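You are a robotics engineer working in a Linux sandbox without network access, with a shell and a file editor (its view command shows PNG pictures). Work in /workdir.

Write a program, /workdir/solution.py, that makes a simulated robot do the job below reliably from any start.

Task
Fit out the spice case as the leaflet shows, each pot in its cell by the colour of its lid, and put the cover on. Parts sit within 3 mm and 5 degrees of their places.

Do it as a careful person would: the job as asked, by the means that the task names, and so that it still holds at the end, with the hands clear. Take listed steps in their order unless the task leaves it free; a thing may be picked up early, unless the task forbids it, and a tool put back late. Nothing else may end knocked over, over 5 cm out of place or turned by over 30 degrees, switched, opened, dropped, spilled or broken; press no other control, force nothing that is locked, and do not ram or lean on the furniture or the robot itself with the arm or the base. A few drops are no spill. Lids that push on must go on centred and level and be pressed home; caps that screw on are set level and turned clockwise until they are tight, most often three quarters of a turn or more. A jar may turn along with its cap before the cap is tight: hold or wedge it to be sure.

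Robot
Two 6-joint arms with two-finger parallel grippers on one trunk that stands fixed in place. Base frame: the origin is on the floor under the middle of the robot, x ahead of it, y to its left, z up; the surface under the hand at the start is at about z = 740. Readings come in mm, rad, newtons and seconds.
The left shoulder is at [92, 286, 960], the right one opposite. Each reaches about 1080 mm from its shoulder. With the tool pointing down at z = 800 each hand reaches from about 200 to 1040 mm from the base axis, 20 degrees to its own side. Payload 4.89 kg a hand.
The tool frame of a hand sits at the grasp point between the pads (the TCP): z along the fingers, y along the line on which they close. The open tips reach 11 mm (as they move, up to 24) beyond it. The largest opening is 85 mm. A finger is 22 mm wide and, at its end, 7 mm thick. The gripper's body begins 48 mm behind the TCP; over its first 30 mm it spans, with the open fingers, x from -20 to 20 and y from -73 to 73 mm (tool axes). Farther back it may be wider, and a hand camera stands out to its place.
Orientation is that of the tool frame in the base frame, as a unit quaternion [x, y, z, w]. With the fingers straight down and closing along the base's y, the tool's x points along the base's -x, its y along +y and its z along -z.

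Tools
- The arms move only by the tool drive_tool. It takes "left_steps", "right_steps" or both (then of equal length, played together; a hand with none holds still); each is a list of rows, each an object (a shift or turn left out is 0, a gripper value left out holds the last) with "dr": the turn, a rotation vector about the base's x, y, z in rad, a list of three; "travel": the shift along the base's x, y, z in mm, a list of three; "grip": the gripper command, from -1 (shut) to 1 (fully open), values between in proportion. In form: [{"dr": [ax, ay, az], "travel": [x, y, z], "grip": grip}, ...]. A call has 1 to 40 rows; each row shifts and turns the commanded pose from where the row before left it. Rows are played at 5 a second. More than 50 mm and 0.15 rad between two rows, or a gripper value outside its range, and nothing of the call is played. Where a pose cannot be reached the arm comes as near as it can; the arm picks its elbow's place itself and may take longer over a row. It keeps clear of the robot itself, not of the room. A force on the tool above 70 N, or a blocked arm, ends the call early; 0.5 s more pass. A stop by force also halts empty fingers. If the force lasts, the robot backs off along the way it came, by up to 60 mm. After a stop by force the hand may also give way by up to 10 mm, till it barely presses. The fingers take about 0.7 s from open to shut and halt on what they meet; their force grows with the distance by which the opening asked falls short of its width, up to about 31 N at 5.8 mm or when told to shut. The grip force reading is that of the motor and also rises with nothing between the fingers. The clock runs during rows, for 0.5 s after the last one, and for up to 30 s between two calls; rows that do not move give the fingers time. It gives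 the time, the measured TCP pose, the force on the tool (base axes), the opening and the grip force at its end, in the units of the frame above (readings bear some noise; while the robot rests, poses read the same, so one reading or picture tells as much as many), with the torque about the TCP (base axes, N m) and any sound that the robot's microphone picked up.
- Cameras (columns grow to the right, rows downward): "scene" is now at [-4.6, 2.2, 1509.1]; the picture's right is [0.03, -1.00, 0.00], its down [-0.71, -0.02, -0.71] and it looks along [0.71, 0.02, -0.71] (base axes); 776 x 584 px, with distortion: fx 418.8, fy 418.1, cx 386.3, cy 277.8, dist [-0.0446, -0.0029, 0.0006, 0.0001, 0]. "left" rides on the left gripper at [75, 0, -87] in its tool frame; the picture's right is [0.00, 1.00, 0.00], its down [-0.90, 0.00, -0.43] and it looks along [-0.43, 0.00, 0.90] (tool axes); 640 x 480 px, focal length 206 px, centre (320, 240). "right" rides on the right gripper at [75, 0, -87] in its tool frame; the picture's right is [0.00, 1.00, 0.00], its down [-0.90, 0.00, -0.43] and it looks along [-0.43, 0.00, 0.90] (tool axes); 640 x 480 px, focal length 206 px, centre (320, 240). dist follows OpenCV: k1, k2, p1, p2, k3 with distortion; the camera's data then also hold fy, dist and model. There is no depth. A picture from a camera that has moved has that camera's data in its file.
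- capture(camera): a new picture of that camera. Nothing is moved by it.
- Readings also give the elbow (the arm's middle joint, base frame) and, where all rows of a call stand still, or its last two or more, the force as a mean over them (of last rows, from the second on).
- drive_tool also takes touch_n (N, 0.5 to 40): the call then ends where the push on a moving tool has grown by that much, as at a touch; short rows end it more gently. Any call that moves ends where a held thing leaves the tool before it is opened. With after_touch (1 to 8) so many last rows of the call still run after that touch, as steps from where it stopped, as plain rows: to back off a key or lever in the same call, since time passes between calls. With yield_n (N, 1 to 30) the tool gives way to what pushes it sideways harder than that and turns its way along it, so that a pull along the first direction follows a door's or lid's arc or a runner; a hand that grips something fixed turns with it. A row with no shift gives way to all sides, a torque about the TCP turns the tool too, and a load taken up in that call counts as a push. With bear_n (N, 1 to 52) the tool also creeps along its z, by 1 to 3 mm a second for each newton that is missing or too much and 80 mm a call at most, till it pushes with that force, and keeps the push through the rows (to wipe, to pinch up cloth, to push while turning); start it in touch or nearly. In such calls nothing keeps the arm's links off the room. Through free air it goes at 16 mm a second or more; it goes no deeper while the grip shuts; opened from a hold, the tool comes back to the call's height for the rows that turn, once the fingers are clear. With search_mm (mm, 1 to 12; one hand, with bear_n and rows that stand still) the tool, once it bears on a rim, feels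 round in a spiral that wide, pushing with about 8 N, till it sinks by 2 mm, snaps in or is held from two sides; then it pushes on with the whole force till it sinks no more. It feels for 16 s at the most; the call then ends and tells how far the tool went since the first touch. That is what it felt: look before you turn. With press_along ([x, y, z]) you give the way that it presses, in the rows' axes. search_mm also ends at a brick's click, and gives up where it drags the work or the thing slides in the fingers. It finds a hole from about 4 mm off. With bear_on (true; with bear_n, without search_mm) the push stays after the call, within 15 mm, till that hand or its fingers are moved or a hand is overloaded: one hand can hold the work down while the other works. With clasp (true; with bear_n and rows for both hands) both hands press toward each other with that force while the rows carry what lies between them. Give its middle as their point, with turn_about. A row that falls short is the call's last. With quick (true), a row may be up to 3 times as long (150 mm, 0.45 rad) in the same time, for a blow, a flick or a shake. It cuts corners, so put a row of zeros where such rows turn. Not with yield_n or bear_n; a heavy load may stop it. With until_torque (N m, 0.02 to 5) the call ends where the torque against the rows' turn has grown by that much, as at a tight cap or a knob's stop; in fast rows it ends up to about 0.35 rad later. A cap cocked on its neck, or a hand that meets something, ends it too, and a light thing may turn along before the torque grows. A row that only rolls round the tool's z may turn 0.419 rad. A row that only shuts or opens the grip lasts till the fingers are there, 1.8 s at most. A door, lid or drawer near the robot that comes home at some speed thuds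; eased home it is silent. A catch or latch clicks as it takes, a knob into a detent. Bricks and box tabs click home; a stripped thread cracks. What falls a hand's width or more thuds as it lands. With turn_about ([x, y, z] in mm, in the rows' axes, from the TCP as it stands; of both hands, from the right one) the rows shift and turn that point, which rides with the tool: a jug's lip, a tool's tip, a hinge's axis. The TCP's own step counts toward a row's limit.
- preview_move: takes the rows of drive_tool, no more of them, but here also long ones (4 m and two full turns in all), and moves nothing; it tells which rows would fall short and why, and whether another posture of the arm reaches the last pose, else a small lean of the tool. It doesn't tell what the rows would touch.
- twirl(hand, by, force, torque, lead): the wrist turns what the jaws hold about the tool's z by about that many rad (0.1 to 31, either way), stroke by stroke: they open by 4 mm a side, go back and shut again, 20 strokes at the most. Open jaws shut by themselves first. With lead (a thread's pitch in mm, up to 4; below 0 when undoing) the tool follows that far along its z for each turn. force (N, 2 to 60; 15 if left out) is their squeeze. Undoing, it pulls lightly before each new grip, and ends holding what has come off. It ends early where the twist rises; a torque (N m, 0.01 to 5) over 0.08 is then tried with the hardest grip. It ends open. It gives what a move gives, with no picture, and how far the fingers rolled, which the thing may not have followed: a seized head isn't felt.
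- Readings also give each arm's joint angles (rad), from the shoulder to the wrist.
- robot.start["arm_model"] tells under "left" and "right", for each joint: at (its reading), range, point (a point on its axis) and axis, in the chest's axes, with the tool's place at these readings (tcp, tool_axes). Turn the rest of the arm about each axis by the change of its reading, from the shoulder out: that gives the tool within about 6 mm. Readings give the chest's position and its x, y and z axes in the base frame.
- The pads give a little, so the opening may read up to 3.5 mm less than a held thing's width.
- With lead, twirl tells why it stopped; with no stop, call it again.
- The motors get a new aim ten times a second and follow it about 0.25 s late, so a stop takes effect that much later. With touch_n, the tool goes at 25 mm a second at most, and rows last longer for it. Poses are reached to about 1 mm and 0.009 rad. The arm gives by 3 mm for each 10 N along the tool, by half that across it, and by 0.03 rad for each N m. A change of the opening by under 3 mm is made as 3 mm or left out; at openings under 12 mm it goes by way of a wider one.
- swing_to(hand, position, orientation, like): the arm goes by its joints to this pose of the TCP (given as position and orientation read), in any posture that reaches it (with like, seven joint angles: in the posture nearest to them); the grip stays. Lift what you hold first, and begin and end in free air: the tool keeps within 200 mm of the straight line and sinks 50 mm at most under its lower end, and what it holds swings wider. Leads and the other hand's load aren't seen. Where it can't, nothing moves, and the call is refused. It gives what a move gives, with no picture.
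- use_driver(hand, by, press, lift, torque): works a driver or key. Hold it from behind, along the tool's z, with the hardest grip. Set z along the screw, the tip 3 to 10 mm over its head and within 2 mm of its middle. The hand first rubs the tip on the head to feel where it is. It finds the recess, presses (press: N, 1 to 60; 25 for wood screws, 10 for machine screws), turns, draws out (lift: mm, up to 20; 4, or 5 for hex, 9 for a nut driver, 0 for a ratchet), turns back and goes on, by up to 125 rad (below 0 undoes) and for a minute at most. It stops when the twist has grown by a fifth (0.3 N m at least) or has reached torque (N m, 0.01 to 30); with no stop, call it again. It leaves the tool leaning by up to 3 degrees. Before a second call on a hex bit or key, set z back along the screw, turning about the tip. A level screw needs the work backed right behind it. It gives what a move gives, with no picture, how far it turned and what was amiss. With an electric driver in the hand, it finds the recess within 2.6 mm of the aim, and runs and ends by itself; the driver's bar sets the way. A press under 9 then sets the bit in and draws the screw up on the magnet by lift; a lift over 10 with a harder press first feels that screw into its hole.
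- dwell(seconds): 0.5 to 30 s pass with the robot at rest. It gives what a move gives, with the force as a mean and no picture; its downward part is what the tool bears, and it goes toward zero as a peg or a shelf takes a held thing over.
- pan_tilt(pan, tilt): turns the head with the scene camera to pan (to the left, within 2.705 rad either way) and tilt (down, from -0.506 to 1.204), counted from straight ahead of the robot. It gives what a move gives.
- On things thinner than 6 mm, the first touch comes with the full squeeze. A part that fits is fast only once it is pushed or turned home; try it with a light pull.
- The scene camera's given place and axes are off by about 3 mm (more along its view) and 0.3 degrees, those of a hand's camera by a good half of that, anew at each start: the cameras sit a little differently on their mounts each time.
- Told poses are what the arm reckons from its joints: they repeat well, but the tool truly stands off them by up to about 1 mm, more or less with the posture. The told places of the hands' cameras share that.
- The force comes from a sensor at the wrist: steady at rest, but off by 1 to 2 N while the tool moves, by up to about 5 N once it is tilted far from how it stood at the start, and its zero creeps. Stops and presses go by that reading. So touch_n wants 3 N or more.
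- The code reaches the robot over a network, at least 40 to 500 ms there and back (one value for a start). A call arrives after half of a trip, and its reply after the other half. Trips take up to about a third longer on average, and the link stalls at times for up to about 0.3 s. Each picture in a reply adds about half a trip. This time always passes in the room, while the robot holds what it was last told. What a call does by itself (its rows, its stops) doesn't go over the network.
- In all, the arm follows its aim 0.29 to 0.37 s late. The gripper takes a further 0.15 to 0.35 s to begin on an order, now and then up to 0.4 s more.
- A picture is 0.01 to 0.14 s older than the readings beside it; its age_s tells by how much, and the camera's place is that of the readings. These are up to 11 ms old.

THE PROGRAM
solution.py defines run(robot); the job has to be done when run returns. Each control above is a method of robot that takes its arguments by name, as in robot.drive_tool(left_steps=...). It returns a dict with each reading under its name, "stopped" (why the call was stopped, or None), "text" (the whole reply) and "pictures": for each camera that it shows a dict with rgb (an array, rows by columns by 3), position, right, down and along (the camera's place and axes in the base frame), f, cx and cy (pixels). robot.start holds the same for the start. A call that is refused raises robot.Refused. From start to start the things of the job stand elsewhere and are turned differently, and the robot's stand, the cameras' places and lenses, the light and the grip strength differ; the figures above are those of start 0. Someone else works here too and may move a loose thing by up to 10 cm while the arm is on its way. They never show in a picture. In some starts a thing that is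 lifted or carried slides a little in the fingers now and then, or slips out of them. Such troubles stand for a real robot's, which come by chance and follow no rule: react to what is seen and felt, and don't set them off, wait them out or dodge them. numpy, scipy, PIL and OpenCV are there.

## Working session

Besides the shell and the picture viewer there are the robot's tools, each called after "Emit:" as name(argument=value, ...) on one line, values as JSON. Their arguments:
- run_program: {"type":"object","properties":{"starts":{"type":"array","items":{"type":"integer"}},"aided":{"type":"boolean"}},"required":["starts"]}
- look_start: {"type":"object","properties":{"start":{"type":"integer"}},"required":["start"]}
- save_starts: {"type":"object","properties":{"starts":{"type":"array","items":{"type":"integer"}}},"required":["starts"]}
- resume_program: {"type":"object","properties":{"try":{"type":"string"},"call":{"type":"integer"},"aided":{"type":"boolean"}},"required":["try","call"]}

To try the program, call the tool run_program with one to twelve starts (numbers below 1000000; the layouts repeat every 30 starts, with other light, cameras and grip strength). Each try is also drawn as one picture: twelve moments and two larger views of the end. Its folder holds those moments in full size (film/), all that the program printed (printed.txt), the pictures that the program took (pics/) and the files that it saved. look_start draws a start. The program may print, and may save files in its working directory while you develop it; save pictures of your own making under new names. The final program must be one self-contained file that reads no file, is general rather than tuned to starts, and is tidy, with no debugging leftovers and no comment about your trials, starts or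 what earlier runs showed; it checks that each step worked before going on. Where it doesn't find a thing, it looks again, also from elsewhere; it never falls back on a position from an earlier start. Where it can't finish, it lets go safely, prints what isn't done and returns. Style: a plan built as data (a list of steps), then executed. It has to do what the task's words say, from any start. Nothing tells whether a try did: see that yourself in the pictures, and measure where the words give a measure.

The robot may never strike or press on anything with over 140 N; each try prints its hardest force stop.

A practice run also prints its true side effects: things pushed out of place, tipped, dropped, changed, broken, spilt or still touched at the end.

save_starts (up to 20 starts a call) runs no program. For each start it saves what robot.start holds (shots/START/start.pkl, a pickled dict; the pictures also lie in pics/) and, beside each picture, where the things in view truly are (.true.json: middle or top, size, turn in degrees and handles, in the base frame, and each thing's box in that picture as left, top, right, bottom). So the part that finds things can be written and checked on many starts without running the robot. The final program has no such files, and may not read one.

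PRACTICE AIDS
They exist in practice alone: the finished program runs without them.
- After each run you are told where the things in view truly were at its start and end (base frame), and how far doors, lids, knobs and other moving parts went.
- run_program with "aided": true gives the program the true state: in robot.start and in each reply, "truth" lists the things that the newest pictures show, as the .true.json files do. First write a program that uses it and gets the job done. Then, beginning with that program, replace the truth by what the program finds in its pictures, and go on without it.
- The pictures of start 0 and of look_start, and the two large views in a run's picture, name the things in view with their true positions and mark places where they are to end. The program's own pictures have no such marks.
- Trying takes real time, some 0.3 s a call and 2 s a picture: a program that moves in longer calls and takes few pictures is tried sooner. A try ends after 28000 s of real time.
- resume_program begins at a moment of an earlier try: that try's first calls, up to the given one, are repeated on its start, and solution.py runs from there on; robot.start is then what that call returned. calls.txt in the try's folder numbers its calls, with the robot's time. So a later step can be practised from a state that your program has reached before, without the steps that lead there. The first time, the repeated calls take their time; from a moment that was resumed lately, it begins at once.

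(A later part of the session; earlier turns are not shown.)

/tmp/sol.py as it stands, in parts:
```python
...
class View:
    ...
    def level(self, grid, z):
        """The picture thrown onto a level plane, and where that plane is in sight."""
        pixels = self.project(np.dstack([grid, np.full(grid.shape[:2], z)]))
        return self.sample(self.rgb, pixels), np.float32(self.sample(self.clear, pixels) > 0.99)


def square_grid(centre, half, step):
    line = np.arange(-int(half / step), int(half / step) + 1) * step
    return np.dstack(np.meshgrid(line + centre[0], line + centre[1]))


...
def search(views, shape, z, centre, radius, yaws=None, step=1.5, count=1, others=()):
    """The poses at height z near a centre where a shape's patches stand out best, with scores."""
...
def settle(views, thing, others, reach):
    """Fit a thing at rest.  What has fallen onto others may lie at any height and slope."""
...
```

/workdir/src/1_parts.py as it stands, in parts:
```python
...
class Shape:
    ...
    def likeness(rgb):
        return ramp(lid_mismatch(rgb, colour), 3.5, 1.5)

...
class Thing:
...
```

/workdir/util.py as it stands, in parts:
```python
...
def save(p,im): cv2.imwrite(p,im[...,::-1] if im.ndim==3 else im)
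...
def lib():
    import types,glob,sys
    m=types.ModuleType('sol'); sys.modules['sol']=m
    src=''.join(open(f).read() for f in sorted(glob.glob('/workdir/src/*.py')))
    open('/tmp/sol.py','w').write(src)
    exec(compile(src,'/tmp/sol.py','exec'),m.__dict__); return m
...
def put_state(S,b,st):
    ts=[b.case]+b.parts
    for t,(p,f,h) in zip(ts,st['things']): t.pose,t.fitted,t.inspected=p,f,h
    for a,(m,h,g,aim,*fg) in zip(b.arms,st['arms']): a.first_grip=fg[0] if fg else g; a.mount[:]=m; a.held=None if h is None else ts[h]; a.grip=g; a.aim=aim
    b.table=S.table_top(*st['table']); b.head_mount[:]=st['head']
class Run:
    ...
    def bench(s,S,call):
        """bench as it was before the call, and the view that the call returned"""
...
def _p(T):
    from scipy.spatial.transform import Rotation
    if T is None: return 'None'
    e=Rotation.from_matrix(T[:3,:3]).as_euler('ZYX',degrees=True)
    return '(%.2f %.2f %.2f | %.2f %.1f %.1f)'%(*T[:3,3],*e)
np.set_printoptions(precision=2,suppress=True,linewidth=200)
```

Emit:
run_program(starts=[3,6,7,9], aided=true)

```text
start 3: the program ran to its end; ended at 998 s after 354 calls; force stops 0; side effects: none; picture: runs/016_start3/film.png
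truly, at the start (base frame, mm): spice case middle [779.0, -140.0, 766.0], turned -100.0 degrees; long divider middle [855.0, 158.0, 776.0], turned -102.0 degrees; long divider middle [886.0, 151.0, 776.0], turned -102.0 degrees; long divider middle [917.0, 144.0, 776.0], turned -102.0 degrees; short divider middle [566.0, -410.0, 776.0], turned -93.0 degrees; short divider middle [598.0, -412.0, 776.0], turned -93.0 degrees; short divider middle [630.0, -414.0, 776.0], turned -93.0 degrees; paprika pot middle [788.0, 142.0, 773.0], turned -171.0 degrees; saffron pot middle [940.0, 339.0, 773.0], turned -129.0 degrees; turmeric pot middle [568.0, 147.0, 773.0], turned -91.0 degrees; cardamom pot middle [631.0, 337.0, 773.0], turned -170.0 degrees; fennel pot middle [605.0, 227.0, 773.0], turned 76.0 degrees; juniper pot middle [690.0, 78.0, 773.0], turned -102.0 degrees; sumac pot middle [680.0, 265.0, 773.0], turned -92.0 degrees; mace pot middle [763.0, 365.0, 773.0], turned -146.0 degrees; clove pot middle [598.0, 64.0, 773.0], turned -67.0 degrees
truly, at the end (base frame, mm): spice case middle [779.0, -140.0, 766.0], turned -100.0 degrees; long divider middle [826.0, -148.0, 766.0], turned 80.0 degrees; long divider middle [774.0, -139.0, 766.0], turned 80.0 degrees; long divider middle [722.0, -129.0, 766.0], turned 80.0 degrees; short divider middle [651.0, -111.0, 777.0], turned -8.0 degrees; short divider middle [598.0, -412.0, 776.0], turned -93.0 degrees; short divider middle [630.0, -414.0, 776.0], turned -93.0 degrees; paprika pot middle [788.0, 142.0, 773.0], turned -171.0 degrees; saffron pot middle [940.0, 339.0, 773.0], turned -129.0 degrees; turmeric pot middle [568.0, 147.0, 773.0], turned -91.0 degrees; cardamom pot middle [631.0, 337.0, 773.0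], turned -170.0 degrees; fennel pot middle [605.0, 227.0, 773.0], turned 76.0 degrees; juniper pot middle [690.0, 78.0, 773.0], turned -102.0 degrees; sumac pot middle [680.0, 265.0, 773.0], turned -92.0 degrees; mace pot middle [763.0, 365.0, 773.0], turned -146.0 degrees; clove pot middle [598.0, 64.0, 773.0], turned -67.0 degrees

start 6: the program ran to its end; ended at 185 s after 72 calls; force stops 0; side effects: none; picture: runs/016_start6/film.png
truly, at the start (base frame, mm): spice case middle [823.0, -10.0, 766.0], turned -89.0 degrees; long divider middle [866.0, 258.0, 776.0], turned -91.0 degrees; long divider middle [898.0, 257.0, 776.0], turned -91.0 degrees; long divider middle [930.0, 256.0, 776.0], turned -91.0 degrees; short divider middle [672.0, -332.0, 776.0], turned -94.0 degrees; short divider middle [704.0, -334.0, 776.0], turned -94.0 degrees; short divider middle [736.0, -336.0, 776.0], turned -94.0 degrees; paprika pot middle [796.0, 278.0, 773.0], turned -135.0 degrees; saffron pot middle [791.0, 522.0, 773.0], turned 131.0 degrees; turmeric pot middle [636.0, 284.0, 773.0], turned -10.0 degrees; cardamom pot middle [615.0, 495.0, 773.0], turned -104.0 degrees; fennel pot middle [640.0, 355.0, 773.0], turned -146.0 degrees; juniper pot middle [714.0, 185.0, 773.0], turned -77.0 degrees; sumac pot middle [711.0, 361.0, 773.0], turned 13.0 degrees; mace pot middle [694.0, 473.0, 773.0], turned 148.0 degrees; clove pot middle [642.0, 152.0, 773.0], turned -170.0 degrees
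truly, at the end (base frame, mm): spice case middle [823.0, -10.0, 766.0], turned -89.0 degrees; long divider middle [866.0, 258.0, 776.0], turned -91.0 degrees; long divider middle [898.0, 257.0, 776.0], turned -91.0 degrees; long divider middle [930.0, 256.0, 776.0], turned -91.0 degrees; short divider middle [672.0, -332.0, 776.0], turned -94.0 degrees; short divider middle [704.0, -334.0, 776.0], turned -94.0 degrees; short divider middle [736.0, -336.0, 776.0], turned -94.0 degrees; paprika pot middle [796.0, 278.0, 773.0], turned -135.0 degrees; saffron pot middle [791.0, 522.0, 773.0], turned 131.0 degrees; turmeric pot middle [636.0, 284.0, 773.0], turned -10.0 degrees; cardamom pot middle [615.0, 495.0, 773.0], turned -104.0 degrees; fennel pot middle [640.0, 355.0, 773.0], turned -146.0 degrees; juniper pot middle [714.0, 185.0, 773.0], turned -77.0 degrees; sumac pot middle [711.0, 361.0, 773.0], turned 13.0 degrees; mace pot middle [694.0, 473.0, 773.0], turned 148.0 degrees; clove pot middle [642.0, 152.0, 773.0], turned -170.0 degrees

start 7: the program ran to its end; ended at 941 s after 517 calls; force stops 0; side effects: none; picture: runs/016_start7/film.png
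truly, at the start (base frame, mm): spice case middle [775.0, -60.0, 766.0], turned -159.0 degrees; long divider middle [805.0, 223.0, 776.0], turned -89.0 degrees; long divider middle [837.0, 224.0, 776.0], turned -89.0 degrees; long divider middle [869.0, 225.0, 776.0], turned -89.0 degrees; short divider middle [612.0, -412.0, 776.0], turned -80.0 degrees; short divider middle [644.0, -407.0, 776.0], turned -80.0 degrees; short divider middle [676.0, -401.0, 776.0], turned -80.0 degrees; paprika pot middle [730.0, 218.0, 773.0], turned -91.0 degrees; saffron pot middle [852.0, 398.0, 773.0], turned 145.0 degrees; turmeric pot middle [575.0, 227.0, 773.0], turned 99.0 degrees; cardamom pot middle [607.0, 380.0, 773.0], turned -65.0 degrees; fennel pot middle [584.0, 308.0, 773.0], turned 87.0 degrees; juniper pot middle [675.0, 123.0, 773.0], turned -83.0 degrees; sumac pot middle [664.0, 308.0, 773.0], turned -87.0 degrees; mace pot middle [763.0, 401.0, 773.0], turned -8.0 degrees; clove pot middle [598.0, 138.0, 773.0], turned -64.0 degrees
truly, at the end (base frame, mm): spice case middle [775.0, -60.0, 766.0], turned -159.0 degrees; long divider middle [792.0, -104.0, 766.0], turned 21.0 degrees; long divider middle [774.0, -55.0, 766.0], turned 21.0 degrees; long divider middle [755.0, -5.0, 766.0], turned 21.0 degrees; short divider middle [832.0, -59.0, 766.0], turned -69.0 degrees; short divider middle [782.0, -78.0, 766.0], turned -69.0 degrees; short divider middle [733.0, -97.0, 766.0], turned -69.0 degrees; paprika pot middle [876.0, -101.0, 781.0], turned -160.0 degrees; saffron pot middle [827.0, -119.0, 781.0], turned 106.0 degrees; turmeric pot middle [777.0, -139.0, 781.0], turned 30.0 degrees; cardamom pot middle [728.0, -158.0, 781.0], turned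 -105.0 degrees; fennel pot middle [857.0, -51.0, 781.0], turned 18.0 degrees; juniper pot middle [807.0, -71.0, 781.0], turned -138.0 degrees; sumac pot middle [758.0, -90.0, 781.0], turned -112.0 degrees; mace pot middle [709.0, -108.0, 781.0], turned -47.0 degrees; clove pot middle [839.0, -1.0, 781.0], turned -72.0 degrees

start 9: the program ran to its end; ended at 1028 s after 500 calls; force stops 0; side effects: none; picture: runs/016_start9/film.png
truly, at the start (base frame, mm): spice case middle [730.0, -77.0, 766.0], turned -84.0 degrees; long divider middle [776.0, 184.0, 776.0], turned -100.0 degrees; long divider middle [807.0, 178.0, 776.0], turned -100.0 degrees; long divider middle [839.0, 173.0, 776.0], turned -100.0 degrees; short divider middle [541.0, -417.0, 776.0], turned -93.0 degrees; short divider middle [573.0, -418.0, 776.0], turned -93.0 degrees; short divider middle [605.0, -420.0, 776.0], turned -93.0 degrees; paprika pot middle [680.0, 174.0, 773.0], turned -99.0 degrees; saffron pot middle [860.0, 335.0, 773.0], turned -146.0 degrees; turmeric pot middle [552.0, 167.0, 773.0], turned -79.0 degrees; cardamom pot middle [543.0, 298.0, 773.0], turned -93.0 degrees; fennel pot middle [516.0, 234.0, 773.0], turned -92.0 degrees; juniper pot middle [626.0, 93.0, 773.0], turned -106.0 degrees; sumac pot middle [602.0, 237.0, 773.0], turned -95.0 degrees; mace pot middle [693.0, 303.0, 773.0], turned -34.0 degrees; clove pot middle [530.0, 58.0, 773.0], turned -97.0 degrees
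truly, at the end (base frame, mm): spice case middle [730.0, -77.0, 766.0], turned -84.0 degrees; long divider middle [778.0, -71.0, 766.0], turned 96.0 degrees; long divider middle [725.0, -77.0, 766.0], turned 96.0 degrees; long divider middle [672.0, -83.0, 766.0], turned 97.0 degrees; short divider middle [743.0, -22.0, 766.0], turned 7.0 degrees; short divider middle [749.0, -74.0, 766.0], turned 6.0 degrees; short divider middle [755.0, -127.0, 766.0], turned 6.0 degrees; paprika pot middle [796.0, 11.0, 781.0], turned -92.0 degrees; saffron pot middle [801.0, -43.0, 781.0], turned 175.0 degrees; turmeric pot middle [808.0, -95.0, 781.0], turned -73.0 degrees; cardamom pot middle [814.0, -147.0, 781.0], turned -87.0 degrees; fennel pot middle [743.0, 5.0, 781.0], turned -131.0 degrees; juniper pot middle [749.0, -49.0, 781.0], turned -100.0 degrees; sumac pot middle [755.0, -101.0, 781.0], turned -134.0 degrees; mace pot middle [761.0, -154.0, 781.0], turned -118.0 degrees; clove pot middle [690.0, -2.0, 781.0], turned -105.0 degrees
```

```bash
cd /workdir; python3 sum.py 16 | grep -v '^   \.\.$' | cut -c1-260 | head -90
```

```text
== 016_start3
c81 long divider  L(tilt -5,0) c94 held[-0.1 -0.0 -3.0|-0.1 -0.6] gap-0.1 seat[0.2 0.0 0.2|0.4 -0.0 s0.98]
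c115 long divider  L
  c Trouble with the long divider: the long divider did not meet the case.  
   .. relay c132 held[-1.6 -0.0 -0.0|0.2 4.8] gap-0.7
c153 long divider  R
  c163 TEXT ['stopped in row 6 (right hand): the held thing left the tool; the commanded pose is now the measured one']  
  c Trouble with the long divider: the long divider slipped out of the fingers.  
  c167 TRUTH long divider [642. -16. 758.] 90.0 tilt 0  
  c180 FALLEN yellow pot (555.29 147.77 768.14 | 4.14 -21.8 5.2) [0.18, 0.14, 0.14, 0.14, 0.12, 0.08, 0.08, 0.07]  
c212 short divider  R
  c223 TEXT ['stopped in row 18 (right hand): the held thing left the tool; the commanded pose is now the measured one']  
  c Trouble with the short divider: the short divider slipped out of the fingers.  
  c226 TRUTH short divider [ 651. -111.  777.] -8.0 tilt 89  
  c239 FALLEN short divider (652.20 -111.87 777.51 | 171.89 16.7 2.3) [0.15, 0.12, 0.09, 0.07, 0.06, 0.06, 0.04]  
c239 short divider 
  c Trouble with the short divider: the ends of a short divider cannot be told apart.  
  c261 FALLEN short divider (653.42 -111.33 774.74 | 171.66 19.5 0.1) [0.25, 0.2, 0.18, 0.09, 0.07, 0.07, 0.07, 0.05, 0.05]  
  c261 FALLEN yellow pot (555.39 147.94 768.21 | 3.90 -22.0 5.3) [0.18, 0.14, 0.14, 0.13, 0.13, 0.1, 0.1, 0.08, 0.08, 0.08, 0.07, 0.06]  
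c261 short divider 
  c Trouble with the short divider: the ends of a short divider cannot be told apart.  
  c283 FALLEN short divider (652.57 -111.84 776.67 | 172.12 17.4 0.2) [0.14, 0.1, 0.07, 0.07, 0.06, 0.06, 0.05]  
c283 short divider 
  c Trouble with the short divider: the ends of a short divider cannot be told apart.  
c305 short divider 
  c Trouble with the short divider: the short divider is not where it was.  
  c325 FALLEN short divider (652.82 -111.77 775.84 | 172.27 17.5 -1.8) [0.18, 0.14, 0.11, 0.09, 0.07, 0.07, 0.06]  
  c325 FALLEN yellow pot (557.94 147.75 766.44 | 5.40 -26.7 2.3) [0.15, 0.14, 0.14, 0.13, 0.13, 0.1, 0.06]  
c325 short divider 
  c Trouble with the short divider: the ends of a short divider cannot be told apart.  
  c347 FALLEN short divider (653.55 -111.45 774.60 | 171.80 20.1 -0.3) [0.28, 0.22, 0.18, 0.16, 0.11, 0.09, 0.09, 0.07, 0.05, 0.05]  
c347 short divider 
  c Trouble with the short divider: the ends of a short divider cannot be told apart.  
  c Not done: short divider, short divider, short divider, red pot, orange pot, yellow pot, green pot, teal pot, blue pot, purple pot, pink pot, brown pot, black pot, grey pot, white pot, tube, cover  
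  c354 END real 1146 cpu 374 seated 3 [c354 p129 t998] END
== 016_start6
  c Trouble with the long divider: it is not clear which side of the case is its front.  
  c Trouble with the long divider: it is not clear which side of the case is its front.  
  c Trouble with the long divider: the views of the case do not agree.  
  c Trouble with the long divider: the views of the case do not agree.  
  c Trouble with the long divider: the views of the case do not agree.  
  c Trouble with the long divider: it is not clear which side of the case is its front.  
  c Trouble with the long divider: the views of the case do not agree.  
  c Not done: long divider, long divider, long divider, short divider, short divider, short divider, red pot, orange pot, yellow pot, green pot, teal pot, blue pot, purple pot, pink pot, brown pot, black pot, grey pot, white pot, tube, cover  
  c72 END real 162 cpu 23 seated 0 [c72 p35 t185] END r
== 016_start7
c495 cover  R c503 held[-4.7 0.1 0.2|1.0 0.1] gap-0.2 seat[-0.5 0.5 -0.2|-0.0 -0.0 s0.88]
  c The case is fitted out and covered.  
  c517 END real 943 cpu 44 seated 20 [c517 p126 t941] END
== 016_start9
c439 tube  L c453 held[0.7 0.4 1.2|0.0 -2.3] gap2.5 c462 held[-0.6 -0.4 -3.6|-0.3 0.8] seat[0.1 -0.2 -0.2|-0.2 0.0 s0.98]
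c465 cover  R gap6.6 gap-1.3 seat[-1.6 0.2 -1.4|0.1 -0.0 s0.88]
  c The case is fitted out and covered.  
  c500 END real 1020 cpu 43 seated 20 [c500 p123 t1028] EN
```

```bash
cd /workdir && head -30 runs/016_start6/printed.txt | cut -c1-160; sed -n '/^\[c115 .*STEP/,/^\[c14[0-9] /p' runs/016_start3/printed.txt | cut -c1-200 | head -22; grep 'yellow pot (' runs/016_start3/printed.txt | cut -c1-120; python3 - <<'E'
import util,numpy as np,cv2
R=util.Run('16:6'); cs=list(R.pic)[:10]; print(cs)
ims=[cv2.resize(cv2.imread(R.pic[c]),(640,480)) for c in cs[:6]]
cv2.imwrite('/tmp/m.png',np.vstack([np.hstack(ims[:3]),np.hstack(ims[3:])]))
E
```

```text
[c11 p5 t24] slots -0.348 yaw 91 sup 0.95
[c11 p5 t24] slots 0.256 yaw -178 sup 0.68
[c11 p5 t24] slots 0.234 yaw -89 sup 0.95
[c11 p5 t24] slots -0.350 yaw 2 sup 0.68
[c11 p5 t24]   ! find_case it is not clear which side of the case is its front sup 0.68
Trouble with the long divider: it is not clear which side of the case is its front.
[c21 p10 t50] slots -0.327 yaw 91 sup 0.94
[c21 p10 t50] slots 0.259 yaw -178 sup 0.68
[c21 p10 t50] slots 0.208 yaw -89 sup 0.94
[c21 p10 t50] slots -0.303 yaw 2 sup 0.69
[c21 p10 t50]   ! find_case it is not clear which side of the case is its front sup 0.69
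Trouble with the long divider: it is not clear which side of the case is its front.
[c31 p15 t75] slots -0.340 yaw 91 sup 0.97
[c31 p15 t75] slots 0.256 yaw -178 sup 0.70
[c31 p15 t75] slots 0.190 yaw -89 sup 0.97
[c31 p15 t75] slots -0.276 yaw 2 sup 0.70
[c31 p15 t75]   ! find_case the views of the case do not agree sup 0.67
Trouble with the long divider: the views of the case do not agree.
[c41 p20 t101] slots -0.286 yaw 91 sup 0.94
[c41 p20 t101] slots 0.222 yaw -178 sup 0.68
[c41 p20 t101] slots 0.121 yaw -89 sup 0.95
[c41 p20 t101] slots -0.255 yaw 1 sup 0.69
[c41 p20 t101]   ! find_case the views of the case do not agree sup 0.63
Trouble with the long divider: the views of the case do not agree.
[c51 p25 t127] slots -0.325 yaw 91 sup 0.96
[c51 p25 t127] slots 0.265 yaw -178 sup 0.71
[c51 p25 t127] slots 0.197 yaw -89 sup 0.96
[c51 p25 t127] slots -0.320 yaw 2 sup 0.71
[c51 p25 t127]   ! find_case the views of the case do not agree sup 0.67
Trouble with the long divider: the views of the case do not agree.
[c115 p36 t281] STEP long divider (0.00 -58.50 8.00 | 0.00 0.0 0.0)
[c119 p38 t288]   confirm long divider (915.10 144.31 757.73 | 77.33 0.0 0.0) moved (0.46 2.50 0.12 | -0.98 0.0 0.0) [0.33, 0.09]
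[c119 p38 t288]   pick left cost 1.6 (0.00 0.00 38.00 | 0.00 0.0 0.0) 0 0
[c121 p39 t293]   confirm long divider (915.81 144.15 757.68 | 77.29 0.0 0.0) moved (0.00 -0.73 -0.05 | -0.04 -0.0 -0.0) [0.65]
[c124 p39 t300]   picked True 8.0 20.8
[c127 p40 t310]   held change (0.03 -0.01 -0.07 | -0.18 0.2 0.0) sup 0.85 0.89 8.0 at (720.05 -127.07 835.90 | -100.28 0.2 -0.2)
[c127 p40 t310]   case change (0.08 0.02 0.12 | 0.06 0.0 -0.0) sup 0.96 True
[c129 p40 t317]   ! square_up the long divider did not meet the case sup 0.96
[c129 p40 t317]   ! carry_out the long divider did not meet the case sup 0.96
Trouble with the long divider: the long divider did not meet the case.
[c129 p40 t317]   set down (643.18 -17.35 740.00 | -90.00 0.0 0.0)
[c132 p41 t323]   held change (-1.62 -0.01 -0.00 | 0.19 4.8 0.0) sup 0.62 0.88 8.0 at (642.17 -13.84 836.38 | -89.94 4.6 -0.1)
[c135 p41 t331]   lowered () (-2.15 -0.71 -0.74 | 0.09 0.1 -0.2) [-0.1 -0.2  1.5] [-0.01 -0.08  0.01]
[c153 p48 t368]   case change (-0.10 0.25 0.44 | 0.08 0.0 -0.0) sup 0.83 True
[c153 p48 t368] survey cpu 26.1
[c153 p48 t368]      long divider (642.17 -15.34 739.80 | 90.07 0.0 -0.0) [0.46, 0.19, 0.17, 0.17, 0.13, 0.12]
[c153 p48 t368]      short divider (597.96 -411.35 758.55 | 87.16 0.0 -0.0) [0.45, 0.44, 0.42, 0.35, 0.33, 0.28, 0.27, 0.24, 0.23, 0.18, 0.14, 0.12, 0.12, 0.11]
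[c153 p48 t368]      short divider (629.46 -413.07 758.58 | 87.04 0.0 -0.0) [0.45, 0.44, 0.42, 0.35, 0.33, 0.28, 0.27, 0.24, 0.23, 0.18, 0.14, 0.12, 0.12, 0.11]
[c153 p48 t368]      short divider (566.20 -409.55 758.43 | 87.00 0.0 -0.0) [0.45, 0.44, 0.42, 0.35, 0.33, 0.28, 0.27, 0.24, 0.23, 0.18, 0.14, 0.12, 0.12, 0.11]
[c153 p48 t368]      red pot (787.58 141.22 739.73 | 0.00 -0.0 -0.0) [0.28]
[c153 p48 t368]      orange pot (939.83 337.81 739.49 | 0.00 -0.0 -0.0) [0.32]
[c153 p48 t368]      yellow pot (568.35 147.07 739.49 | 0.00 -0.0 -0.0) [0.25]
[c35 p16 t82]      yellow pot (568.33 146.97 739.90 | 0.00 -0.0 -0.0) [0.3]
[c153 p48 t368]      yellow pot (568.35 147.07 739.49 | 0.00 -0.0 -0.0) [0.25]
[c180 p58 t448]     FALLEN yellow pot (555.29 147.77 768.14 | 4.14 -21.8 5.2) [0.18, 0.14, 0.14, 0.14, 0.12, 0.08, 0.08,
[c239 p77 t599]      yellow pot (568.38 147.02 739.61 | 0.00 -0.0 -0.0) [0.25]
[c261 p87 t672]     FALLEN yellow pot (555.39 147.94 768.21 | 3.90 -22.0 5.3) [0.18, 0.14, 0.14, 0.13, 0.13, 0.1, 0.1, 0
[c283 p97 t743]      yellow pot (568.27 146.82 739.89 | 0.00 -0.0 -0.0) [0.23]
[c305 p107 t814]      yellow pot (568.13 146.60 739.81 | 0.00 -0.0 -0.0) [0.26]
[c325 p116 t880]     FALLEN yellow pot (557.94 147.75 766.44 | 5.40 -26.7 2.3) [0.15, 0.14, 0.14, 0.13, 0.13, 0.1, 0.06]
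[c347 p126 t954]      yellow pot (564.61 146.10 740.00 | -0.00 0.0 -0.0) [0.31]
[3, 5, 7, 9, 11, 13, 15, 17, 19, 21]
```

View /tmp/m.png

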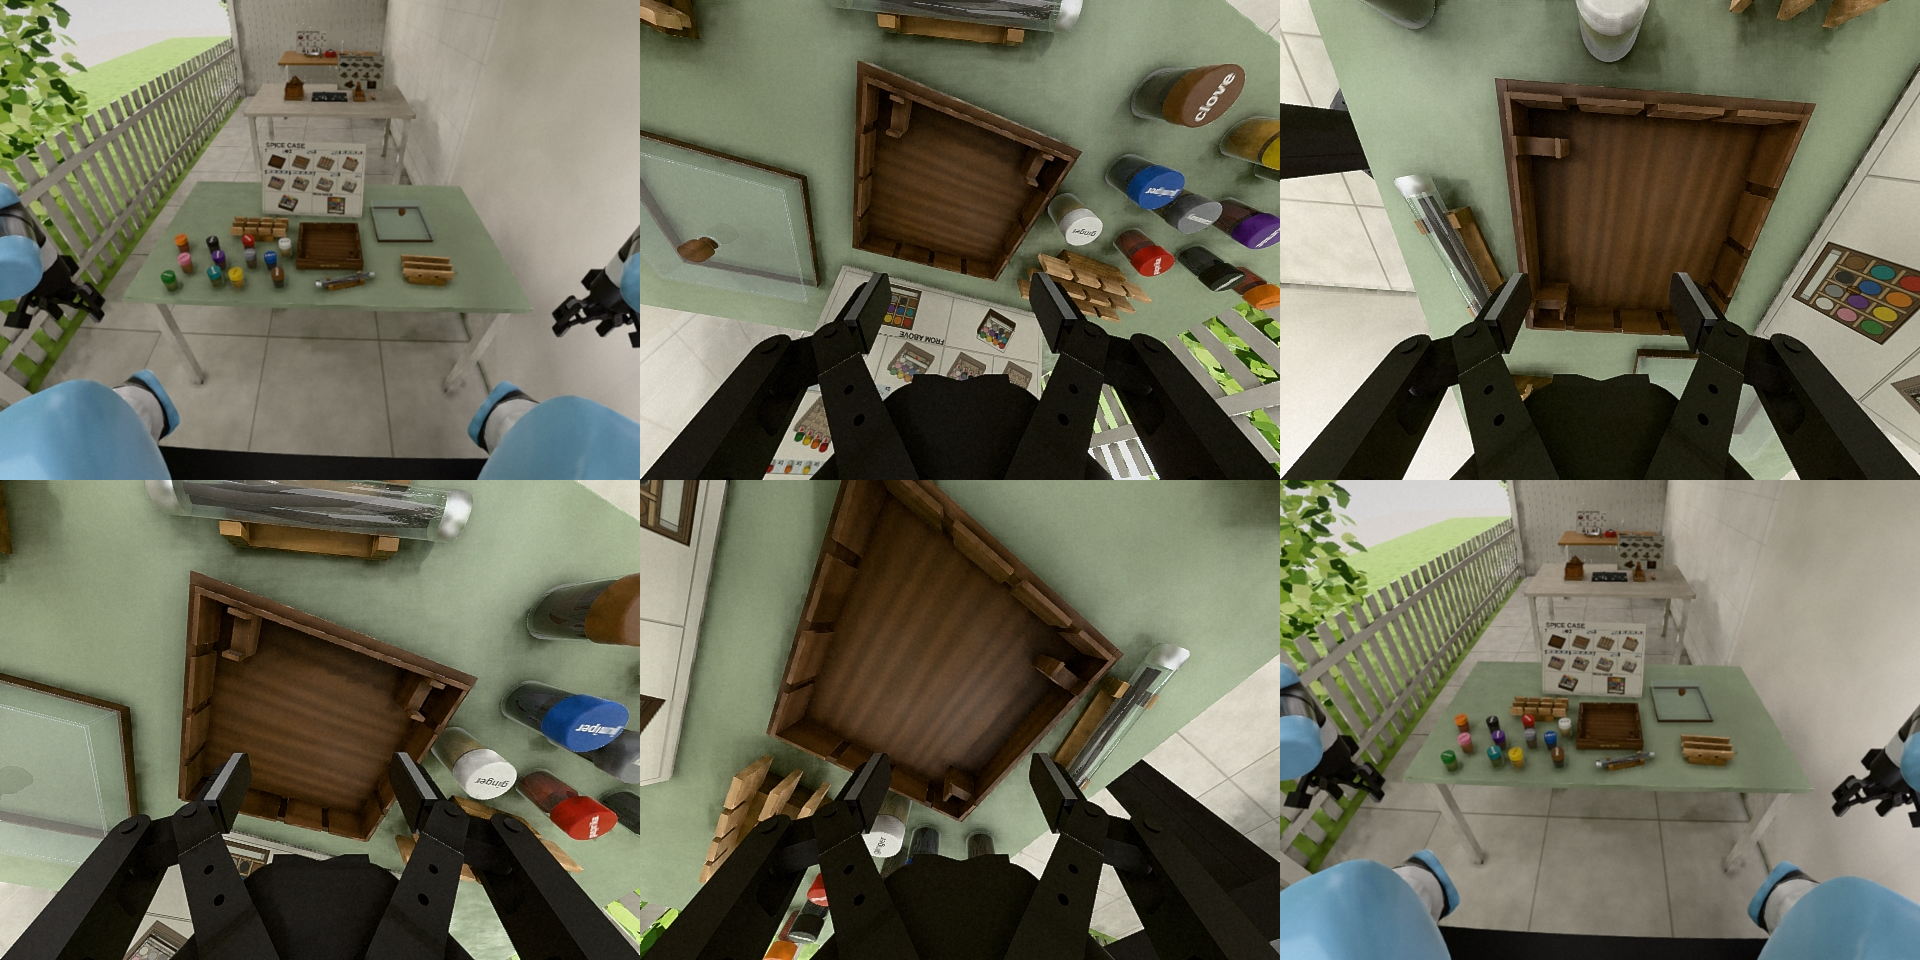

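```bash
cd /workdir && for f in runs/0{08,09,10,11,12,13,14,15,16}_*/printed.txt; do echo -n "$(dirname $f | cut -c6-) "; grep -m4 ' slots ' $f | awk '{printf "%s/%s  ",$5,$9}'; echo; done; python3 - <<'E'
import util,numpy as np,cv2
R=util.Run('16:3')
for c in list(range(122,133))+list(range(158,166))+list(range(219,226)):
    n,kw,r,st=R.L[c]
    s='left' if 'left_steps' in kw else 'right'
    if 'left_position' in r: print(c,s[0],len(kw[s+'_steps']),r['clock'],(r.get('stopped') or '')[:20],np.round(r[s+'_position'],1),np.round(r[s+'_wrist_force'],1),r[s+'_grip_width'],r[s+'_grip_force'])
cs=[127,132]+[c for c in R.pic if c>239][:3]+[239]; print(cs)
ims=[cv2.resize(cv2.imread(R.pic[c]),(640,480)) for c in cs[:6]]
cv2.imwrite('/tmp/m.png',np.vstack([np.hstack(ims[:3]),np.hstack(ims[3:])]))
E
```

```text
008_start2 
009_start1 -0.422/1.00  -0.148/0.49  0.343/1.00  -0.127/0.49  
009_start2 0.324/1.00  0.226/0.68  -0.265/1.00  -0.105/0.68  
010_start2 0.371/1.00  -0.149/0.48  -0.273/1.00  0.148/0.48  
010_start5 0.443/0.96  -0.178/0.74  -0.463/0.96  0.332/0.73  
011_start1 -0.430/1.00  -0.147/0.51  0.339/1.00  -0.126/0.51  
011_start5 0.471/0.97  -0.199/0.74  -0.480/0.96  0.347/0.73  
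012_start3 -0.376/1.00  -0.146/0.66  0.345/1.00  -0.177/0.66  
012_start8 0.255/0.97  -0.116/0.82  -0.168/0.97  -0.030/0.82  
013_start2 0.336/1.00  0.219/0.66  -0.280/1.00  -0.104/0.66  
013_start4 0.399/0.96  -0.216/0.46  -0.221/0.96  -0.059/0.43  
014_start2 0.355/1.00  0.234/0.67  -0.275/1.00  -0.115/0.67  
014_start4 0.402/0.95  -0.202/0.48  -0.231/0.95  -0.030/0.48  
015_start2 0.374/1.00  -0.150/0.47  -0.268/1.00  0.163/0.47  
015_start4 0.394/0.92  -0.208/0.29  -0.229/0.91  -0.180/0.29  
016_start3 -0.370/1.00  -0.142/0.67  0.369/1.00  -0.173/0.67  
016_start6 -0.348/0.95  0.256/0.68  0.234/0.95  -0.350/0.68  
016_start7 -0.286/1.00  -0.081/0.75  0.324/1.00  -0.184/0.74  
016_start9 -0.403/0.99  0.232/0.74  0.473/0.99  -0.317/0.74  
122 l 3 295.1  [914.4 146.4 839.2] [-0.1  0.1  0.4] 22.4 0.1
123 l 9 297.9  [914.6 146.3 795.4] [-0.3  0.3  0.4] 22.4 0.1
124 l 1 299.9  [914.6 146.3 795.4] [-0.2  0.5  0.5] 8.0 20.8
125 l 7 302.4  [914.7 146.  874.1] [-0.2  0.4 -0.5] 8.0 21.0
126 l 34 310.2  [ 719.9 -128.9  873.7] [-0.4  0.2  0. ] 8.0 20.9
128 l 7 313.4  [ 784.9 -132.8  854.1] [-0.2 -0.1  0.2] 8.0 21.0
129 l 15 317.4  [ 789.8 -136.1  812.7] [-0.5 -0.1  1.4] 8.0 21.5
130 l 6 319.9  [ 781.9 -130.4  873.2] [-0.1  0.  -0.7] 8.0 20.5
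131 l 10 323.0  [642.5 -17.  874.2] [-0.2 -0.7 -0.2] 8.0 21.2
158 r 15 404.5  [641.5 -12.7 863.7] [0.6 0.  0.1] 22.1 0.0
160 r 3 406.8  [641.5 -12.7 839. ] [0.8 0.2 0.8] 22.1 0.2
161 r 13 410.4  [641.7 -12.6 776.3] [ 0.9 -0.3  0.5] 22.1 0.1
162 r 1 412.2  [641.7 -12.6 776.2] [ 1.  -0.1  0.8] 8.0 20.8
163 r 8 414.1 stopped in row 6 (ri [641.5 -13.1 836. ] [ 0.5 -0.2  0.5] 0.0 17.3
164 r 2 415.5  [641.6 -13.1 864.9] [0.9 0.1 0.5] 0.0 17.2
165 r 16 419.7  [ 330.  -504.4  999.6] [0.8 0.3 0.4] 0.0 17.0
219 r 3 555.6  [ 565.1 -412.2  839.9] [0.8 0.  0.8] 22.4 0.0
220 r 9 558.4  [ 565.3 -412.4  795.8] [ 0.8 -0.5  0.9] 22.4 0.1
221 r 1 560.0  [ 565.4 -412.4  795.7] [ 1.5 -0.4  1. ] 8.0 20.9
222 r 7 562.5  [ 565.1 -412.3  873.3] [ 1.1 -0.4  0. ] 8.0 20.7
223 r 21 567.1 stopped in row 18 (r [759.7 -94.3 872.9] [ 0.9 -0.4  0.1] 0.0 16.9
224 r 16 571.3  [ 329.4 -504.3 1000.5] [ 0.7 -0.2  0.6] 0.0 17.2
225 l 16 575.5  [ 689.7   33.  1028.1] [-0.4  0.1  1.1] 85.1 0.0
[127, 132, 241, 243, 245, 239]
```

View /tmp/m.png

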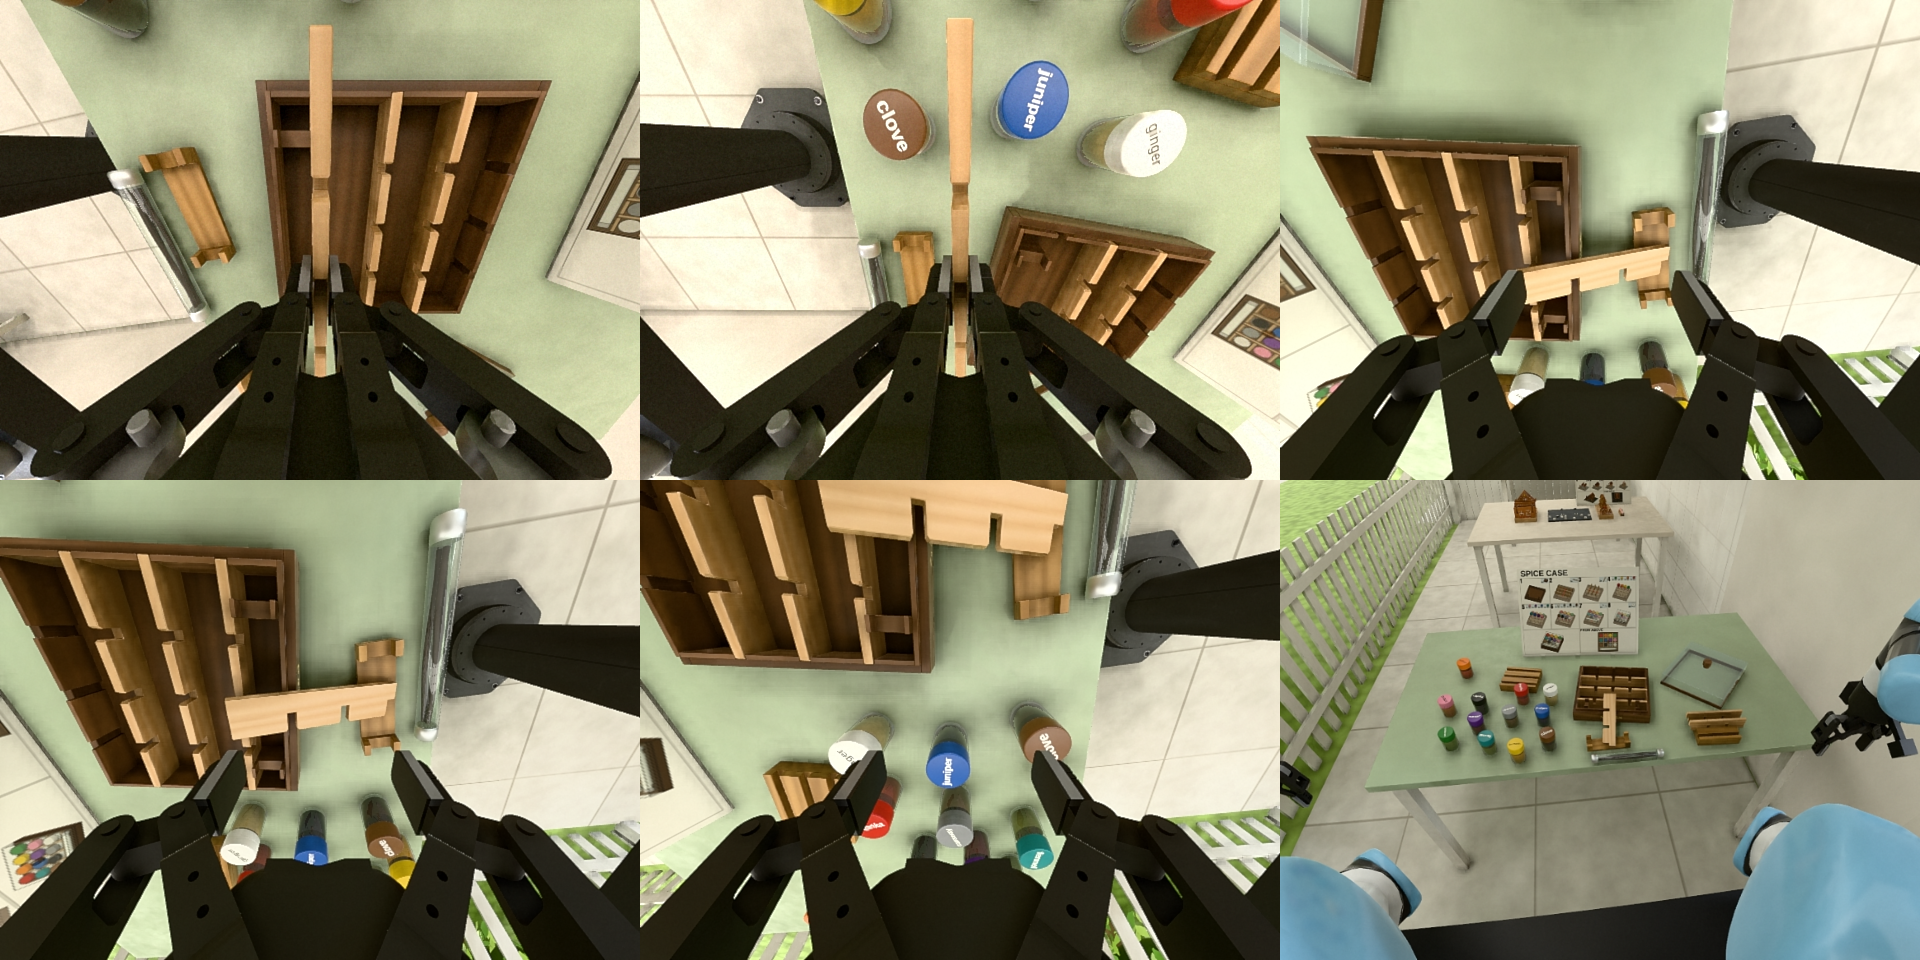

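```bash
cd /workdir && grep ' tube (' runs/016_start3/printed.txt runs/012_start3/printed.txt | cut -c1-140 | head -14; cat > t16.py <<'E'
import util,sys,numpy as np,time,cv2
from util import _p
S=util.lib(); rows=[]
for rn,last,xy,col in (('16:3',180,(568.3,147),'yellow'),('15:4',115,(556.5,-3.3),'brown'),('16:3',180,(787.6,141.2),'red')):
    R=util.Run(rn); b,_,_=R.bench(S,last); V=[R.bench(S,c)[2] for c in [c for c in R.pic if c<=last][-7:]]; util.put_state(S,b,R.L[last+1][3])
    sh=b.shapes[col+' pot']; g=S.square_grid(xy,60,0.6)
    P=[v.level(g,805) for v in V]
    rows.append(np.hstack([np.clip(p[0]*[140,155,130],0,255) for p in P]))
    rows.append(np.hstack([np.dstack([sh.patches[0].likeness(p[0])*p[1]*255]*3) for p in P]))
    print(col,[np.median(p[0][80:120,80:120].reshape(-1,3),0).round(2) for p in P])
    O=[t for t in b.things if t.name!=col+' pot']
    for sc,pl in S.search(V,sh,740,xy,40,None,3,1,O)+S.search(V,sh,740,xy,2,None,1,1,O):
        t=S.Thing('pot',sh,pl); sup=S.settle(V,t,O,3); print('   %.2f %.2f'%(sc,sup),_p(pl)[:16],_p(t.pose)[:22])
util.save('/tmp/m.png',np.vstack(rows).astype(np.uint8))
E
python3 t16.py
```

```text
runs/016_start3/printed.txt:[c35 p16 t82]      tube (535.28 -145.27 739.31 | 89.41 -0.0 -0.0) [0.22, 0.14, 0.11, 0.08]
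runs/016_start3/printed.txt:[c153 p48 t368]      tube (536.21 -145.27 739.80 | 89.28 -0.0 0.0) [0.21, 0.14]
runs/016_start3/printed.txt:[c180 p58 t448]      tube (534.39 -146.21 740.12 | 89.58 0.0 -0.0) [0.31, 0.31, 0.07]
runs/016_start3/printed.txt:[c239 p77 t599]      tube (534.56 -145.59 739.78 | 90.93 -0.0 -0.0) [0.21, 0.16]
runs/016_start3/printed.txt:[c261 p87 t672]      tube (526.68 -143.74 751.93 | 90.23 0.0 0.0) [0.3, 0.29]
runs/016_start3/printed.txt:[c283 p97 t743]      tube (536.05 -145.36 739.45 | 88.99 -0.0 -0.0) [0.21, 0.1, 0.08]
runs/016_start3/printed.txt:[c305 p107 t814]      tube (536.42 -145.97 739.56 | 90.61 -0.0 -0.0) [0.2, 0.19, 0.13, 0.13, 0.09]
runs/016_start3/printed.txt:[c325 p116 t880]      tube (535.86 -145.62 739.78 | 89.08 0.0 -0.0) [0.36, 0.18]
runs/016_start3/printed.txt:[c347 p126 t954]      tube (534.49 -146.20 740.13 | 89.66 0.0 -0.0) [0.31, 0.31]
runs/012_start3/printed.txt:[c35 p16 t82]     tube (534.43 -145.04 738.94 | 89.04 0.0 0.0) [0.14]
runs/012_start3/printed.txt:[c302 p89 t660]     tube (534.28 -145.57 738.99 | 91.00 -0.0 -0.0) [0.15]
runs/012_start3/printed.txt:[c627 p173 t1333]     tube (536.25 -145.93 738.81 | 89.69 -0.0 0.0) [0.16]
runs/012_start3/printed.txt:[c642 p180 t1376]     tube (534.96 -145.20 739.07 | 89.91 0.0 -0.0) [0.15, 0.09, 0.08]
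runs/012_start3/printed.txt:[c657 p187 t1425]     tube (524.58 -143.35 751.95 | 89.63 -0.0 0.0) [0.21, 0.2]
yellow [array([0., 0., 0.], dtype=float32), array([0., 0., 0.], dtype=float32), array([0., 0., 0.], dtype=float32), array([0., 0., 0.], dtype=float32), array([0., 0., 0.], dtype=float32), array([0., 0., 0.], dtype=float32), array([1.57, 1.24, 0.55], dtype=float32)]
   0.32 0.45 (553.30 144.00 7 (563.34 145.42 740.01 
   0.22 0.90 (568.30 145.00 7 (567.65 146.80 739.78 
brown [array([0., 0., 0.], dtype=float32), array([0., 0., 0.], dtype=float32), array([0., 0., 0.], dtype=float32), array([0., 0., 0.], dtype=float32), array([0., 0., 0.], dtype=float32), array([0., 0., 0.], dtype=float32), array([0.8 , 0.52, 0.38], dtype=float32)]
   0.28 0.40 (532.50 -3.30 74 (531.48 -2.69 739.99 |
   0.24 0.87 (554.50 -3.30 74 (552.72 -2.57 740.02 |
red [array([1.22, 0.52, 0.58], dtype=float32), array([1.05, 0.28, 0.27], dtype=float32), array([1.14, 0.26, 0.21], dtype=float32), array([1.21, 0.33, 0.3 ], dtype=float32), array([0., 0., 0.], dtype=float32), array([0., 0., 0.], dtype=float32), array([1.3 , 0.57, 0.62], dtype=float32)]
   0.42 0.82 (787.60 141.20 7 (787.46 141.68 739.81 
   0.42 0.82 (786.60 142.20 7 (787.46 141.68 739.81 
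```

View /tmp/m.png

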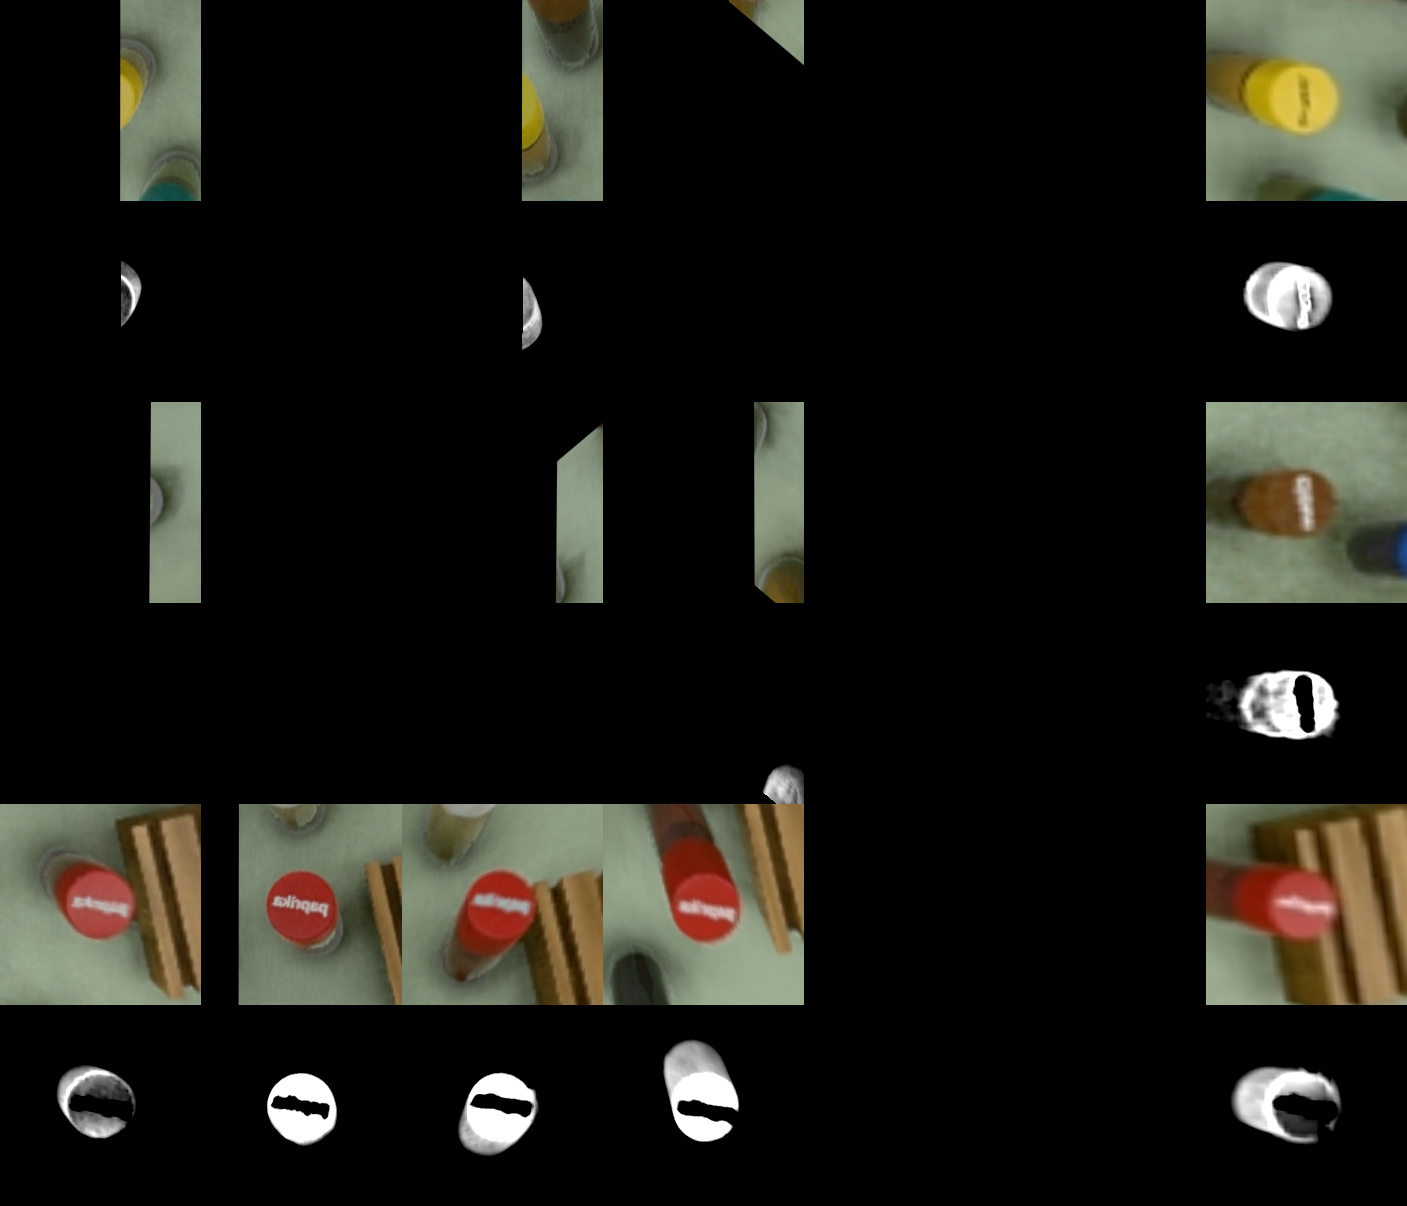

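```bash
cd /workdir && grep -h '\] case (' runs/01[0-6]*/printed.txt | cut -c14-150; python3 - <<'E'
import cv2,numpy as np
ims=[cv2.imread(f'/workdir/shots/{s}/pics/000_scene.png')[150:420,110:700] for s in range(20)]
ims=[cv2.resize(i,None,fx=.8,fy=.8,interpolation=cv2.INTER_AREA) for i in ims]
cv2.imwrite('/tmp/m.png',np.vstack([np.hstack(ims[i:i+4]) for i in range(0,20,4)]))
E
```

```text
case (634.08 -85.66 739.63 | 158.98 0.0 -0.0) table (738.78 -43.81 740.00 | 0.00 0.0 0.0) [367.5 650. ] mounts [array([-1.11,  1.73, -6.4
case (848.23 -110.40 739.85 | 21.48 -0.0 -0.0) table (913.54 -89.32 740.00 | 90.00 0.0 0.0) [637.5 362.5] mounts [array([-1.08,  1.22, -1
case (675.79 -154.93 738.61 | -85.87 -0.0 -0.0) table (777.04 -151.72 740.00 | 0.00 0.0 0.0) [367.5 647.5] mounts [array([-0.51,  0.21,  
case (848.15 -110.43 739.71 | 21.40 -0.0 -0.0) table (913.54 -89.32 740.00 | 90.00 0.0 0.0) [637.5 362.5] mounts [array([-1.11,  1.83, -1
case (778.87 -139.62 738.65 | -100.26 0.0 -0.0) table (871.18 -97.35 740.00 | 90.00 0.0 0.0) [645.  367.5] mounts [array([-0.76,  1.74, -
case (822.27 -191.45 738.74 | 86.89 -0.0 0.0) table (913.01 -94.33 740.00 | 0.43 0.0 0.0) [363.42 643.75] mounts [array([ 0.64, -1.23, -2
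case (633.95 -85.49 740.42 | 158.93 0.0 -0.0) table (738.78 -41.31 740.00 | 0.00 0.0 0.0) [367.5 647.5] mounts [array([-1.17,  2.24, -7.2
case (807.92 -151.75 737.79 | 99.27 -0.0 0.0) table (880.32 -139.74 740.00 | 90.00 0.0 0.0) [642.5 365. ] mounts [array([ 1.37,  0.12, -4
case (634.04 -85.50 740.17 | 158.88 0.0 -0.0) table (738.78 -41.31 740.00 | 0.00 0.0 0.0) [367.5 647.5] mounts [array([-1.14,  2.  , -6.9
case (807.93 -151.53 738.24 | 99.30 -0.0 -0.0) table (880.32 -139.74 740.00 | 0.00 0.0 0.0) [365.  642.5] mounts [array([ 1.36,  0.51, -4
case (634.09 -85.61 739.55 | 158.97 0.0 -0.0) table (738.78 -43.81 740.00 | 0.00 0.0 0.0) [367.5 650. ] mounts [array([-1.23,  1.63, -6.4
case (807.92 -151.64 737.94 | 99.24 -0.0 -0.0) table (880.32 -139.74 740.00 | 0.00 0.0 0.0) [365.  642.5] mounts [array([ 1.31,  0.45, -4
case (778.84 -139.64 739.20 | -100.26 0.0 -0.0) table (871.18 -97.35 740.00 | 90.00 0.0 0.0) [645.  367.5] mounts [array([-0.67,  1.91, -
case (774.61 -60.66 739.33 | -159.11 0.0 -0.0) table (887.68 -52.88 740.00 | 90.00 0.0 0.0) [655.  377.5] mounts [array([-0.31,  1.16, -2
case (730.06 -77.11 738.32 | -83.70 0.0 0.0) table (829.05 -100.67 740.00 | 90.00 0.0 0.0) [650. 370.] mounts [array([ 0.18,  0.3 , -4.55
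```

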